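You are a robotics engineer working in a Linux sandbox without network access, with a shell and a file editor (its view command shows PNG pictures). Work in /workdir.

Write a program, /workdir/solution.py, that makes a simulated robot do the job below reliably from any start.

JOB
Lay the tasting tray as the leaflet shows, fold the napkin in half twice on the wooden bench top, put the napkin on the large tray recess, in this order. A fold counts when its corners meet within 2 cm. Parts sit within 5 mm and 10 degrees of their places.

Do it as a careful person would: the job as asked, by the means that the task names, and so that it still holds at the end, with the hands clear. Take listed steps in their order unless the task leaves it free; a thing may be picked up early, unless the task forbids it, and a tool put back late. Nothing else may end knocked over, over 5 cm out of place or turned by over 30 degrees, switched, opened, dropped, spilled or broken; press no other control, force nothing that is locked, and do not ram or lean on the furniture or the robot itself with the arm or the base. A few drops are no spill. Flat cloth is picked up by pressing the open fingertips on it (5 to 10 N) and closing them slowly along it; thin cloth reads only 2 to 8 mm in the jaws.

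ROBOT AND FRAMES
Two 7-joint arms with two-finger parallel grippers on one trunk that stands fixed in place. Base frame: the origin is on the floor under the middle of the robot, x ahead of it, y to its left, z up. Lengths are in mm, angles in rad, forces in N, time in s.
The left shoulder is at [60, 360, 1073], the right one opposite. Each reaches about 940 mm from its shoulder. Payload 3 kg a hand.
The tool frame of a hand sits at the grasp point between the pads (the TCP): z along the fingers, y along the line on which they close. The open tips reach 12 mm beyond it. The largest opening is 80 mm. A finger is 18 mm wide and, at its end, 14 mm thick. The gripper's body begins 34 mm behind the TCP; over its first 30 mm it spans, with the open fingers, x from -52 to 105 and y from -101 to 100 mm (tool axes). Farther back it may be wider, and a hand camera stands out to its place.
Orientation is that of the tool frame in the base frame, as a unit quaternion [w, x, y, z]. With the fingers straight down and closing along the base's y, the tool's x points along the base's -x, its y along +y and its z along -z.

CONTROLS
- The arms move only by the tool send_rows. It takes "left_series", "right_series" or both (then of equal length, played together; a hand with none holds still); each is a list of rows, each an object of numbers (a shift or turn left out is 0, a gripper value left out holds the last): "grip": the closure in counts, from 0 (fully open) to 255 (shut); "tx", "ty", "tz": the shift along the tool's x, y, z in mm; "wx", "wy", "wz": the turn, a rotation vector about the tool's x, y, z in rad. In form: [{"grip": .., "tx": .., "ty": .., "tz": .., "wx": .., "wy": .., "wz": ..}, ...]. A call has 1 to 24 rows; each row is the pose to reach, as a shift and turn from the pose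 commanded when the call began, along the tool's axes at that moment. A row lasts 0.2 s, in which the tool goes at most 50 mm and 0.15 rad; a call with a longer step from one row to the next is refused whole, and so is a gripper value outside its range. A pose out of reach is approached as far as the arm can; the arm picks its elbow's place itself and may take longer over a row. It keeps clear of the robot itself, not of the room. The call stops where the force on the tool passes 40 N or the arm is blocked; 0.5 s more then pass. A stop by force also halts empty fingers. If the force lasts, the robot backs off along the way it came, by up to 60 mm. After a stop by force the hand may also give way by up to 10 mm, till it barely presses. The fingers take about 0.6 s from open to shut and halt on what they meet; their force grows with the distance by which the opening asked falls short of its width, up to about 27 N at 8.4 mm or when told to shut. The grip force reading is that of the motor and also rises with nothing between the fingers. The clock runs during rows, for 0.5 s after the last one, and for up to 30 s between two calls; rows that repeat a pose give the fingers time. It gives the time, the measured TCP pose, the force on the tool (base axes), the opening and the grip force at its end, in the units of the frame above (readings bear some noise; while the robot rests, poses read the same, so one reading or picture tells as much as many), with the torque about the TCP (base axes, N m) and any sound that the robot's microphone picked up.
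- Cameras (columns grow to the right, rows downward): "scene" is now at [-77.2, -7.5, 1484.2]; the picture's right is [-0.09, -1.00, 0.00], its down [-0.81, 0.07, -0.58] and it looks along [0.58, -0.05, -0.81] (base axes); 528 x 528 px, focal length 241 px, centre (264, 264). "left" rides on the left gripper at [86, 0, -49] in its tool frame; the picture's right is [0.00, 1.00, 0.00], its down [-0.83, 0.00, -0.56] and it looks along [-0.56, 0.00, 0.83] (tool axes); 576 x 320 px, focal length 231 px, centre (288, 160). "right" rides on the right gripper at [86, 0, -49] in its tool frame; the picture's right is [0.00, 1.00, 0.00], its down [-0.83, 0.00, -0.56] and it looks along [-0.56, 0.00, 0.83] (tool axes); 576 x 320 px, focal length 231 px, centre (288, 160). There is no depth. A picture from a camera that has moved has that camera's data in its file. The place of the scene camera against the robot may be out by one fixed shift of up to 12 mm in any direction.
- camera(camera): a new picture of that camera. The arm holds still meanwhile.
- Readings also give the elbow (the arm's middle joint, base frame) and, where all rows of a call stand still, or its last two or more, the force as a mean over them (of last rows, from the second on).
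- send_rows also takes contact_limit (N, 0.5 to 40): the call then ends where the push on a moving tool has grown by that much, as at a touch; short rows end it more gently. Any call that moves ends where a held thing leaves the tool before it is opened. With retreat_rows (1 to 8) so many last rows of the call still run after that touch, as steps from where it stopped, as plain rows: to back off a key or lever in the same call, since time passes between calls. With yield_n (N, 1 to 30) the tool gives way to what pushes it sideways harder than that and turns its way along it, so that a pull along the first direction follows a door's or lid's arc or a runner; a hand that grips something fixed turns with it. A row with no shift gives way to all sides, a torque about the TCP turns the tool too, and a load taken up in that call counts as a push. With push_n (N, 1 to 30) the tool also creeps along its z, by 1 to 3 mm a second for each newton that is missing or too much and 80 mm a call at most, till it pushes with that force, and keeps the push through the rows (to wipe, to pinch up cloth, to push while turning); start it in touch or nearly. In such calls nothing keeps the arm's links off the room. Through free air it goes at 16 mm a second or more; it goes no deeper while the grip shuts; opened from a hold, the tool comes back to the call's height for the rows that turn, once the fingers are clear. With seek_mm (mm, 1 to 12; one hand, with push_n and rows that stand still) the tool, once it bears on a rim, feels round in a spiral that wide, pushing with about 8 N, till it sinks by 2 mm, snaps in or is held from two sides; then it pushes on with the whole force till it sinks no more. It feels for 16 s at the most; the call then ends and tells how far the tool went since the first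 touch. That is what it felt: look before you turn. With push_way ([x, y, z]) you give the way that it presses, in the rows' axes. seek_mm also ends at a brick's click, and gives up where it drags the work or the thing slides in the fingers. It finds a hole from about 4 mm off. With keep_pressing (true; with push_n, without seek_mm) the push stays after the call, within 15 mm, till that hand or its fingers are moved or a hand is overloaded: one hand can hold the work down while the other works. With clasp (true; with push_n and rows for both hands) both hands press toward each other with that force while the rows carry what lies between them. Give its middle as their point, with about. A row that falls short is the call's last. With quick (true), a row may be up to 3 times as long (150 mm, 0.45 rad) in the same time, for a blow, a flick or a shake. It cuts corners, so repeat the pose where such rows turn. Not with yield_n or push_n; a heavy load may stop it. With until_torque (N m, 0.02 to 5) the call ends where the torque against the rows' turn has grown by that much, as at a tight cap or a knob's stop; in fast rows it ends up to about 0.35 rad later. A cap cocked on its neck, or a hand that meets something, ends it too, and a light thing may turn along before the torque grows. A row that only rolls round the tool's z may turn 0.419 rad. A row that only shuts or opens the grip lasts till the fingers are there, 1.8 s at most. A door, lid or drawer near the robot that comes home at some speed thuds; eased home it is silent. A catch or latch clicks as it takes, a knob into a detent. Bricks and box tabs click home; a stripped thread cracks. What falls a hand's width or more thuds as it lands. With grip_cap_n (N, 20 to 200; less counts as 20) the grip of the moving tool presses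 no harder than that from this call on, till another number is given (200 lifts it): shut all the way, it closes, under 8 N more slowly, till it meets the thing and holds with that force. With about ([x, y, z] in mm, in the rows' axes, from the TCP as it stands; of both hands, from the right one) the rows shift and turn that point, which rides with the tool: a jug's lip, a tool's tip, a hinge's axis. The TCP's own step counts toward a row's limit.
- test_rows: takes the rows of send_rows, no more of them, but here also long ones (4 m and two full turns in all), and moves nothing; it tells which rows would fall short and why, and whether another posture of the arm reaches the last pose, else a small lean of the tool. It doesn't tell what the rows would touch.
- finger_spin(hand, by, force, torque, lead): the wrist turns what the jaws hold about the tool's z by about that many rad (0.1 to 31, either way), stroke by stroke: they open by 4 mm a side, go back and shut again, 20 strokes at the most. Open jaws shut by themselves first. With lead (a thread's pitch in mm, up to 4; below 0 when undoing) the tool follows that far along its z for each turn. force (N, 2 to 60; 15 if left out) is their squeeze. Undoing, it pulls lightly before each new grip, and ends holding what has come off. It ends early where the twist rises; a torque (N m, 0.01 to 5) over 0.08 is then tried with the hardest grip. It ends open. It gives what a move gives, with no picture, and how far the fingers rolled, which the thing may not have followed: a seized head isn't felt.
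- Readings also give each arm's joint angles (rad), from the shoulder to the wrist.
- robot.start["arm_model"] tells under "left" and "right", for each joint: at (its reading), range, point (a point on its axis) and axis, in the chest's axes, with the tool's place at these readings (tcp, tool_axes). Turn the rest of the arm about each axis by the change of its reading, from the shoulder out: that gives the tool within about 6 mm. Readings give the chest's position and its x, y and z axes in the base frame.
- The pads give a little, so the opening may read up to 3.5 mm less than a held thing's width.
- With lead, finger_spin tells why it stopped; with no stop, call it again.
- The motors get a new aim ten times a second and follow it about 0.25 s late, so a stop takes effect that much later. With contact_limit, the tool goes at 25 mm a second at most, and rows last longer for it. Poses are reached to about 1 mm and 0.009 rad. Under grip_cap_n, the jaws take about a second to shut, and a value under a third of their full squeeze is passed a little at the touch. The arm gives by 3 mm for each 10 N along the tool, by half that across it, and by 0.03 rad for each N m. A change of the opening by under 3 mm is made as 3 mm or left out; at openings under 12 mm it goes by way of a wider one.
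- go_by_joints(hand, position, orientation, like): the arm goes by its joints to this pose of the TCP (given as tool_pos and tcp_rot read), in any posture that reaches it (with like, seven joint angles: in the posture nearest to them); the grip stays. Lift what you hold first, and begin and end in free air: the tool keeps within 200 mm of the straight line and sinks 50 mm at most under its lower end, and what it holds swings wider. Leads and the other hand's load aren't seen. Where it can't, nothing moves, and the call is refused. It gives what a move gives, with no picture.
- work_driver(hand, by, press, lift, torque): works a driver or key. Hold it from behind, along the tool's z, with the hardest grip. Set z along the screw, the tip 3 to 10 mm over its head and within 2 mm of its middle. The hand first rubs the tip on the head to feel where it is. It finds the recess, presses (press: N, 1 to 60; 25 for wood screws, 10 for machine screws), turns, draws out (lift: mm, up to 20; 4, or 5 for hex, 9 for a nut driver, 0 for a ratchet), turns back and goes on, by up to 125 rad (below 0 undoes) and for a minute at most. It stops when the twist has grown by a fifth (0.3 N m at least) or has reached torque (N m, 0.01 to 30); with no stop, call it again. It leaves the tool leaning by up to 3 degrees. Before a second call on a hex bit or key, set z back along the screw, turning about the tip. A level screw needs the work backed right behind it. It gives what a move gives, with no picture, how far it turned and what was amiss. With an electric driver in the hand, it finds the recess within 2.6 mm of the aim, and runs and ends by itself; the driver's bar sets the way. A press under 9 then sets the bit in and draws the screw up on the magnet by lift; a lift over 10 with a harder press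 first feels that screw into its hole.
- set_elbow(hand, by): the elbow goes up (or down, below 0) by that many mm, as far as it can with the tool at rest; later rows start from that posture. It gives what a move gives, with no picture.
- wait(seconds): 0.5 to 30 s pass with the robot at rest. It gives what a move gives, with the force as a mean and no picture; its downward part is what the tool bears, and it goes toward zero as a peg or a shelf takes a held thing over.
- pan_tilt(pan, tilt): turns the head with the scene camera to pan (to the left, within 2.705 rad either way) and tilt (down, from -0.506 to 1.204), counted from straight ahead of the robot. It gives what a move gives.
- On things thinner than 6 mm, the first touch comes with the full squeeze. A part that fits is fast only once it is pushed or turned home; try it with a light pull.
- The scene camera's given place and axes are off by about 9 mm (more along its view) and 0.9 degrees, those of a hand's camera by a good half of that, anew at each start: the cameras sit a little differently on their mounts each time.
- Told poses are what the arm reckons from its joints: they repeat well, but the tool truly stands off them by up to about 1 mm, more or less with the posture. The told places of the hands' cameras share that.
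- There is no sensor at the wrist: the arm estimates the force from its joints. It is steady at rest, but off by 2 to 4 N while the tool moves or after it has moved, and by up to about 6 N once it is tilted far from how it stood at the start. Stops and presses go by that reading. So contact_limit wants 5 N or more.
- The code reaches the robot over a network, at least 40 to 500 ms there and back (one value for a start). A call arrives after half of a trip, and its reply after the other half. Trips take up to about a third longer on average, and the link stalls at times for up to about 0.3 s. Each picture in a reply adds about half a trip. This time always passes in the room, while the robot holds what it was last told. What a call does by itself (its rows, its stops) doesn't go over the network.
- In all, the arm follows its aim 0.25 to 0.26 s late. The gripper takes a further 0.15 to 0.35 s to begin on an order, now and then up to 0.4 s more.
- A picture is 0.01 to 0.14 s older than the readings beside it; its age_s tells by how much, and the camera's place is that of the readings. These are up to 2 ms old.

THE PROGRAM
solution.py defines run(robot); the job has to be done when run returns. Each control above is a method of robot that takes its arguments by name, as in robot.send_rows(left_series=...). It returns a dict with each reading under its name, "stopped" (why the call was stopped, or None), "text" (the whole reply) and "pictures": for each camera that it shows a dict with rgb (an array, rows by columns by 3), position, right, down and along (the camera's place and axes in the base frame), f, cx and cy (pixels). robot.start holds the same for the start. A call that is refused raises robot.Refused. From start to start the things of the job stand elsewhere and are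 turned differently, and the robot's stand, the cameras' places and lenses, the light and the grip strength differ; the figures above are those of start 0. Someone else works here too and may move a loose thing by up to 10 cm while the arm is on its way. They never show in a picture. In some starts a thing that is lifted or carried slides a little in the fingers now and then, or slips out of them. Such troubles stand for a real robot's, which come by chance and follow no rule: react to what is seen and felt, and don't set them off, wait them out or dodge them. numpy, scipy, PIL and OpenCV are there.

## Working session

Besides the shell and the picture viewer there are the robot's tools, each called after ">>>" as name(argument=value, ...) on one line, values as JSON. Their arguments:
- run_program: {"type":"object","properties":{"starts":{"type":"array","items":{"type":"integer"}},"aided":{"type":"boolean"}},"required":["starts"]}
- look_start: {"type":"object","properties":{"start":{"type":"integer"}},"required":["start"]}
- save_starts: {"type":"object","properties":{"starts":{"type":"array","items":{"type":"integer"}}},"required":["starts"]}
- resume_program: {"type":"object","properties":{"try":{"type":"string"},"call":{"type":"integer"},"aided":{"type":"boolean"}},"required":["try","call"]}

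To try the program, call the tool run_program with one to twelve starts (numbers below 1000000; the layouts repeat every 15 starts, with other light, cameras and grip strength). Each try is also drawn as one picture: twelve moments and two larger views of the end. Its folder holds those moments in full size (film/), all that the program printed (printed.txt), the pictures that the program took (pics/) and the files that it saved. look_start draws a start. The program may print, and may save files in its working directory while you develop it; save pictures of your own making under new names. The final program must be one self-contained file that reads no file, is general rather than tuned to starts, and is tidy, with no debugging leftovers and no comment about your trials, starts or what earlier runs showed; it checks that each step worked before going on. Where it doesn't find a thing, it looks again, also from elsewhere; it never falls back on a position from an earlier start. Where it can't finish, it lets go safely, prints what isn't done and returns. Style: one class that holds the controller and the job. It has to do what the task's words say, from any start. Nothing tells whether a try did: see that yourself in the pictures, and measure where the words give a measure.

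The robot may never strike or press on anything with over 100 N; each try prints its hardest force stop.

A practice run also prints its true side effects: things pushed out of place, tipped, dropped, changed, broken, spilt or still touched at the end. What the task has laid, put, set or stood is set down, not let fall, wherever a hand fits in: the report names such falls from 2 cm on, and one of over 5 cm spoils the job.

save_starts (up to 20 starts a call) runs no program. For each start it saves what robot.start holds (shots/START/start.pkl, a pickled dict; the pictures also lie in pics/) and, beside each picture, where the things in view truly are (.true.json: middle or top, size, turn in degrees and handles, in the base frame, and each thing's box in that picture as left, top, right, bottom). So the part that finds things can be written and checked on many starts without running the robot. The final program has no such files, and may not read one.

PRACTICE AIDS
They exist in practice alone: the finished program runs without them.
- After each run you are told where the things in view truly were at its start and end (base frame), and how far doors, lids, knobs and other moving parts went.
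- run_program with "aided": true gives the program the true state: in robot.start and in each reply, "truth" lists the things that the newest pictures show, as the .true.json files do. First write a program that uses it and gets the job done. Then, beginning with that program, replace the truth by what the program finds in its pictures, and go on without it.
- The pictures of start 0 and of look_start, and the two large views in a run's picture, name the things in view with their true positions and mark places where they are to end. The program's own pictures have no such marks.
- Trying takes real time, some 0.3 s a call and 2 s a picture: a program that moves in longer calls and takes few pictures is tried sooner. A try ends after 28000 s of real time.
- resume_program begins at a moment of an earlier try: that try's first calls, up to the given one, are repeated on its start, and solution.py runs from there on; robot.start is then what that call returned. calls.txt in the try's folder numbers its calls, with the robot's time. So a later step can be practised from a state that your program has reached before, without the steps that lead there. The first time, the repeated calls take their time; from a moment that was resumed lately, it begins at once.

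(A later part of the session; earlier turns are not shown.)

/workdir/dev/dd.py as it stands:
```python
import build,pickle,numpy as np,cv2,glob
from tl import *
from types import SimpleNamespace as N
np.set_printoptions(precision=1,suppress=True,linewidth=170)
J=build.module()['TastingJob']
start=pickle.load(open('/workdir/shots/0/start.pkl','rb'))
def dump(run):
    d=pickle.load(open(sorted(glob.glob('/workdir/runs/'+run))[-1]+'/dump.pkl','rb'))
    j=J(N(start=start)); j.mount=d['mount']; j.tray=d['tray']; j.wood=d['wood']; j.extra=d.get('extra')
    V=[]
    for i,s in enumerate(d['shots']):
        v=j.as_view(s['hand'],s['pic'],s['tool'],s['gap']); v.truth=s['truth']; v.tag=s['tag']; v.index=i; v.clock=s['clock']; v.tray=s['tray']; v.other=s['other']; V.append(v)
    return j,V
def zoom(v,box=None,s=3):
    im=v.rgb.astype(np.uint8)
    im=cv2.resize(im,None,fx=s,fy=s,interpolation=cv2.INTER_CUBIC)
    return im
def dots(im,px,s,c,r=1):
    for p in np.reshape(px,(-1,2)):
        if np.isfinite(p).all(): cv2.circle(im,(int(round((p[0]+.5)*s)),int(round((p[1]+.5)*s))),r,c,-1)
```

View /tmp/a.png

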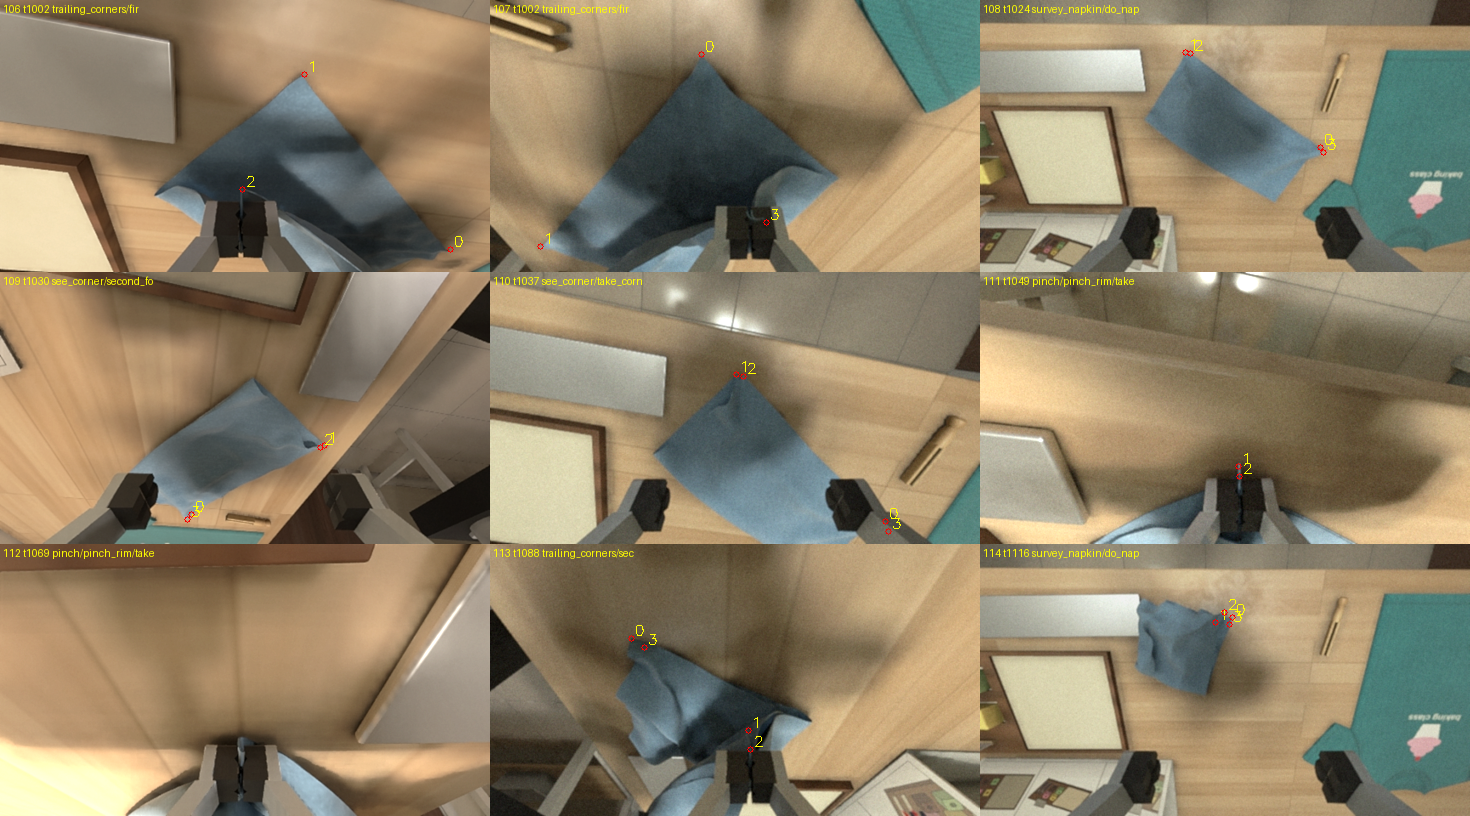

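```bash
cd /workdir; cat dev/fake.py | head -70
```

```text
# a kinematic stand-in for the robot, to check reach and code paths of the napkin moves offline
import sys
from dd import *
from scipy.spatial.transform import Rotation as Ro
class Fake(J):
    def __init__(s, run):
        j,V=dump(run); J.__init__(s,N(start=dict(start),Refused=KeyError)); s.mount,s.tray,s.wood=j.mount,j.tray,j.wood
        s.state=dict(start); s.V=V; s.bad=0
    def put(s,h,p,R,tag=''):
        q=s.posture(h,p,R,s.joints(h)) if tag!='jump' else None
        if q is None: q=s.posture(h,p,R)
        if q is None: s.bad+=1; print('  UNREACH',h,p.round(),'yaw %.0f'%(s.heading(R[:,1])-90),'lean %.0f'%np.degrees(np.arccos(-R[2,2]))); q=s.joints(h)
        x,y,z,w=Ro.from_matrix(R).as_quat(); s.state[h+'_tool_pos']=p; s.state[h+'_tcp_rot']=[w,x,y,z]; s.state[h+'_joint angles']=q
    def apart(s):
        # least distance between hand boxes (sampled), and between wrist/forearm axes
        P=[]
        (pl,Rl),(pr,Rr)=s.pose('left'),s.pose('right')
        pts=np.concatenate([np.stack(np.meshgrid(*[np.linspace(a,b,6) for a,b in zip(*bx)]),-1).reshape(-1,3) for bx in s.hand_boxes(3)])
        d=min(s.clearance(pl,Rl,3,pr+pts@Rr.T),s.clearance(pr,Rr,3,pl+pts@Rl.T))
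        for h in s.HANDS:
            t,R,pt,ax=s.forward(h,s.joints(h)); c=[pt[3],pt[5],t-R[:,2]*225,t-R[:,2]*120]
            P.append(np.concatenate([np.linspace(a,b,8) for a,b in zip(c,c[1:])]))
        return d,np.linalg.norm(P[0][:,None]-P[1],axis=-1).min()
    def call(s,control,**a):
        s.state['stopped']=None
        if control=='go_by_joints':
            w,x,y,z=a['orientation']; s.put(a['hand'],np.array(a['position']),Ro.from_quat([x,y,z,w]).as_matrix(),'jump')
        if control=='send_rows':
            B={h:s.pose(h) for h in s.HANDS if h+'_series' in a}; n=len(a[next(iter(B))+'_series']); worst=[1e9,1e9]; lean={h:0 for h in B}
            for i in range(n):
                for h,(p,R) in B.items():
                    r=a[h+'_series'][i]; g=lambda *k:np.array([r.get(x,0.) for x in k])
                    if i%3==2 or i==n-1: s.put(h,p+R@g('tx','ty','tz'),R@Ro.from_rotvec(g('wx','wy','wz')).as_matrix()); lean[h]=max(lean[h],np.degrees(np.arccos(min(1,-s.pose(h)[1][2,2]))))
                    if 'grip' in r: s.state[h+'_finger_gap']=max(2,80*(1-r['grip']/255))
                if i%3==2 or i==n-1: worst=np.minimum(worst,s.apart())
            if worst[0]<15 or worst[1]<175 or max(lean.values())>41: print('   near',np.round(worst),{h:(round(lean[h]),s.pose(h)[0].round().tolist()) for h in B})
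        return True
    def C(s,tip,yaw): return N(tip=np.array(tip,float),inward=s.level(yaw),sure=True,clean=True,opening=90,blunt=0,index=0)
    def shoot(s,h): return None
    def see_corner(s,h,near,yaw):
        s.set_gap(h,80); s.look_at(h,s.over_bench(near,0),230,yaw,-15,(0,10,20,30,40)); return s.C(near-(25 if s.stage!='f2' else 35)*s.level(yaw),yaw)
    def lowest_point(s):
        s.set_gap('right',80); s.look_at('right',s.over_bench(s.pose('left')[0],75),320,85,46,(0,-6,-12)); return s.pose('left')[0]-[0,0,s.length]
    def rim_hold(s,o,c): return s.C(o.points.mean(0)+[-50,0],0)
    def trailing_corners(s,w): return [s.C(s.spot(0,a),0) for a in ((150,-150) if w[1]=='right' else (0,-150))]
if __name__=='__main__':
  for run in sys.argv[1:]:
    f=Fake(run); v=[v for v in f.V if 'survey' in v.tag] or [v for v in f.V if v.hand=='left']
    J.find_lane(f,v[0]); print(run,'lane',f.lane); f.stage=''
    o=N(points=np.array([f.lane+[140,-40]]))
    for f.length in (310,385):
        print('trail',f.length); f.take_turn('left'); f.trail_napkin(o,[]); print('two'); f.take_two_corners(f.length); print('hang'); f.hang_from_corners(); f.lay_open()
    print('fold1'); f.take_turn('left'); f.first_fold([f.C(f.spot(0,150),f.LANE_YAW-45),f.C(f.spot(0,-150),f.LANE_YAW+45)])
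    print('fold2'); f.take_turn('left'); f.stage='f2'; f.second_fold(N(middle=f.spot(75,0),yaw=f.LANE_YAW+90))
    print('carry'); f.carry_napkin(N(middle=f.spot(75,-75),yaw=f.LANE_YAW))
```

```bash
cd /workdir/dev; grep -n "def " p3_tray.py p4_parts.py p5_lay.py | cut -d: -f3- | tr -s ' ' | sed 's/def //; s/(self,\? \?/(/' | paste -sd' '; sed -n '/def likeness/,/^    def /p;/def tones/,/^    def /p' p4_parts.py; sed -n '/def calibrate/,/^    def /p;/def lay_tray/,/^    def /p' p5_lay.py
```

```text
 from_tray(points, tray=None):  to_tray(points):  bench():  search_tray(view, height):  tray_edges(view, tray, reach, hollows):  pad_edges(view, reach):  fit_tray(views, tray, hollows, calibrate=None, reaches=(6, 3, 2), pads=False):  misses(values):  residuals(values):  chroma(rgb):  bench_samples(view):  learn_wood(view):  tones(view):  likeness(view, name):  ramp(values, none, full):  new_part(name, place, yaw):  hull_points(kind):  outline(view, part):  pearls(view, part):  fit_part(part, views, slack, reaches=(5, 3, 2), frame=None):  posed(values):  misses(values):  residuals(values):  onto_tray(view, place):  bench_window(cell, height, near=None, reach=150):  ring_mean(image, inner, outer):  shows_tray_wood(view, pixels):  find_cake(view, name, near=None):  find_forks(view):  metal(sign):  find_card(view, near, reach=110):  calibrate():  free_hollows():  move_tray(tray):  track_tray(view):  refind_tray():  nearer_hand(point):  note_parts(view):  is_laid(part):  search_for(slot):  spot_part(view, part):  inspect(slot):  surface_points(part):  obstacles(without=None, rim=True):  holds(part):  tool_for(place, rot, hold):  seat(slot):  leaning_card(lean, shift):  goals(slot, relay):  reaches(hand, place, rot, lift):  plan_move(slot, hand, relay):  posture(pose, lift):  holding(hand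, part):  between_fingers(rot):  pick(slot, hand, plan):  held_part(hand, part, hold):  relief(without):  indices(points):  underside(part, hold):  turning(hand, place, rot):  route(slot, hand, hold, place, rot):  leg(start, end, rots):  within_reach(way):  cost(way):  carry(slot, hand, hold, place, rot):  fork_hold(view, part, hold):  overlap(view, part):  put_down(slot, hand, plan, relay):  target(lift):  put_aside(slot, hand, plan):  look_at_seat(place, pitch, distance):  measure_seated(slot, views):  check_seated(slot):  check_tray():  let_go(hand):  lay(slot):  lay_tray(views):
    def tones(self, view):
        """Three images that are zero on lit wood: rosy (against green), cool (against warm) and light."""
        if not hasattr(view, "tones"):
            tint = self.chroma(view.smooth) - self.wood[view.hand]
            rosy, cool = tint @ [0.85, 0.5], tint @ [-0.5, 0.85]
            light = np.log(view.smooth[..., 1] + 4.0)
            woody = (np.abs(rosy) < 0.035) & (np.abs(cool) < 0.08)
            light -= np.percentile(light[woody] if woody.sum() > 2000 else light, 60)
            view.tones = np.stack([rosy, cool, light], -1).astype(np.float32)
        return view.tones

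    def likeness(self, view, name):
    def likeness(self, view, name):
        """An image that is one where the colour is that of the named thing, and zero where it is not."""
        rosy, cool, light = np.moveaxis(self.tones(view), -1, 0)

        def ramp(values, none, full):
            return np.clip((values - none) / (full - none), 0, 1)

        if name in ("lemon", "pistachio"):
            yellow = np.maximum(ramp(rosy - 0.3 * cool, -0.27, -0.21), ramp(view.smooth[..., 0], 245, 252))
            return ramp(rosy, -0.07, -0.16) * ramp(cool, 0.24, 0.14) * (yellow if name == "lemon" else 1 - yellow)
        if name == "raspberry":
            return ramp(rosy, 0.1, 0.21) * ramp(cool, 0.45, 0.35) * ramp(cool - 0.15 * light, -0.02, 0.08)
        if name == "chocolate":
            return ramp(light, -0.05, -0.4) * ramp(rosy, 0.01, 0.05) * ramp(rosy, 0.22, 0.17) * ramp(cool, 0.36, 0.28)
        if name == "card":
            return ramp(cool, 0.02, 0.16) * ramp(cool, 0.4, 0.3) * ramp(np.abs(rosy), 0.12, 0.07)
        if name == "napkin":
            return (ramp(cool, 0.18, 0.3) * ramp(rosy, -0.04, -0.08) * ramp(rosy + 0.1 * cool, -0.3, -0.22)
                    * ramp(view.smooth[..., 0], 235, 215))
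        return ramp(cool, 0.12, 0.38) * ramp(light, -0.05, -0.45) * ramp(rosy, -0.1, -0.06)

    # ------------------------------------------------------------------ finding the parts

    # Half sizes and edge radius of what is fitted: a whole cake, a fork's handle, the card's paper.
    SHAPES = {"cake": ((21.0, 21.0, 17.0), 4.0), "fork": ((38.0, 5.8, 6.0), 2.0), "card": ((0.6, 44.0, 29.3), 0.3)}
    # The height of that shape's middle above what the part stands on.
    STANCE = {"cake": 17.0, "fork": 6.0, "card": 37.7}
    CAKES = ("lemon", "raspberry", "pistachio", "chocolate")

    def new_part(self, name, place, yaw):
    def calibrate(self):
        """Finds the tray and measures on it how the two hand cameras sit on their mounts."""
        self.take_turn("right")
        hollows = list(self.HOLLOWS)
        found = []
        for camera in ((630, -220, 1070), (600, -60, 1070), (640, -400, 1070), (560, -220, 1120)):
            rot = self.facing(0, -15)
            if self.travel("right", np.array(camera) - rot @ self.CAMERA_IN_TOOL, rot):
                view = self.shoot("right")
                found += [(*self.search_tray(view, height), view) for height in (720, 750, 780)]
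                if max(match for _, match, _ in found) > 0.62:
                    break
        tray, match, view = max(found, key=lambda entry: entry[1], default=(None, 0, None))
        if match < 0.45:
            raise self.Trouble("the tray is not in sight")
        views = [view]
        tray, _ = self.fit_tray(views, tray, hollows, "right", (8, 4))
        for spot, distance, yaw, pitch in (((-50, -90), 210, 0, -15), ((-20, -90), 200, 80, 0),
                                           ((-20, -90), 190, 0, 5), ((-20, -90), 200, -80, 0)):
            view = self.look_at("right", self.from_tray((*spot, 0), tray), distance, yaw, pitch, (0, 10, 20))
            if view is not None:
                views.append(view)
                tray, _ = self.fit_tray(views, tray, hollows, "right", (10, 5, 3))
        tray, share = self.fit_tray(views, tray, hollows, "right", (4, 2), pads=True)
        if share < 0.7:
            raise self.Trouble("the tray could not be measured")
        self.tray = tray
        self.learn_wood(views[0])
        self.take_turn("left")
        others = []
        for spot, distance, yaw, pitch in (((-60, 330), 340, 0, -15), ((-30, 150), 290, -30, 12),
                                           ((-40, 170), 230, -70, 10)):
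            view = self.look_at("left", self.from_tray((*spot, 0)), distance, yaw, pitch, (0, 8, 16, 24))
            if view is not None:
                others.append(view)
                self.fit_tray(views + others, tray, hollows, "left", (10, 6, 3))
        if not others:
            raise self.Trouble("the left hand cannot look at the tray")
        self.fit_tray(views + others, tray, hollows, "left", (4, 2), pads=True)
        self.learn_wood(others[0])
        for view in views + others:
            view.clear = self.clear_of_fingers(view)
        return [views[0], others[0]]

    def free_hollows(self):
    def lay_tray(self, views):
        """The leaflet's steps: the four cakes, the card, the two forks."""
        for view in views:
            self.note_parts(view)
        for slot in self.CAKES + ("card",):
            if slot not in self.loose:
                self.search_for(slot)
        while cakes := [name for name in self.CAKES if name not in self.laid]:
            plans = {name: self.plan_move(name, "right", False) for name in cakes if name in self.loose}
            # Those at the back go first, as they are not to be carried over the others.
            self.lay(min(cakes, key=lambda name: (plans[name].cost if plans.get(name) else 20) - self.HOLLOWS[name][0] / 12))
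        for slot in ("card", "inner fork", "outer fork"):
            self.lay(slot)
        self.check_tray()
```

```bash
cd /workdir/runs; awk '$1>=828 && $1<=880' 026_start2/log.txt | cut -c1-200; awk '$1>=840 && $1<=890' 026_start14/log.txt | cut -c1-200; grep -n "" 026_start2/calls.txt | sed -n '3,5p' | cut -c1-300; ls 026_start2
```

```text
828 corner [847. 299.] -99 open 90 blunt 2 True True c3@15
828 corner [611. 131.] -10 open 96 blunt 5 True True c0@73
828 STEP first_fold
834 corner [846. 299.] -98 open 74 blunt 2 True True c3@14
841 corner [622. 140.] -17 open 107 blunt 0 True True c0@66
856   STOP row 9 (left hand): F passed its limit a z [(752.3, [-2.5, 0.8, 2.2])]
856 pinch l True [844. 282. 752.] y-98 p-0 gap 4.9 c3@21 c2@175
861   SHORT {'right': (array([634.6, 133. , 840.3]), array([639.2, 134.3, 801.7]), array([ 0.7,  0.9, -0. ,  1.2,  0. ,  1. ,  1. ]))}
861 NOTE a hand was stopped on its way to the napkin
864   SHORT {'right': (array([634.8, 133.2, 840.6]), array([634.8, 133.2, 890.6]), array([ 0.7,  0.9, -0. ,  1.2,  0. ,  1. ,  1. ]))}
866   SHORT {'right': (array([634.8, 133.2, 840.6]), array([634.8, 133.2, 871.8]), array([ 0.7,  0.9, -0. ,  1.2,  0. ,  1. ,  1. ]))}
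840 corner [759. 299.] -99 open 82 blunt 1 True True c2@3
840 corner [639.  87.] 5 open 147 blunt inf True False c3@45
840 STEP first_fold
844 corner [760. 301.] -106 open 73 blunt 1 True True c2@1
850 corner [641.  95.] -4 open 144 blunt inf True False c3@45
862   STOP row 4 (left hand): F passed its limit a z [(752.1, [-1.1, 1.0, 1.6])]
865 pinch l False [755. 284. 801.] y-106 p0 gap 42.0 c2@64 c1@166
869 corner [762. 301.] -109 open 71 blunt 1 True True c2@1
882 pinch l True [757. 282. 754.] y-109 p0 gap 2.4 c2@19 c1@159
886   SHORT {'right': (array([618.9,  82.8, 870.8]), array([659.1,  94.2, 802.2]), array([ 0.7,  0.7,  0. ,  1.6, -0.1,  0.8,  0.6]))}
886 NOTE a hand was stopped on its way to the napkin
888   SHORT {'right': (array([618.8,  83.3, 874.1]), array([618.9,  82.3, 920.6]), array([ 0.7,  0.7,  0. ,  1.6, -0.1,  0.8,  0.6]))}
3:3 5.5 s camera
4:4 8.1 s send_rows
5:5 8.6 s camera
calls.txt
dump.pkl
film
film.png
log.txt
pics
printed.txt
solution.py
```

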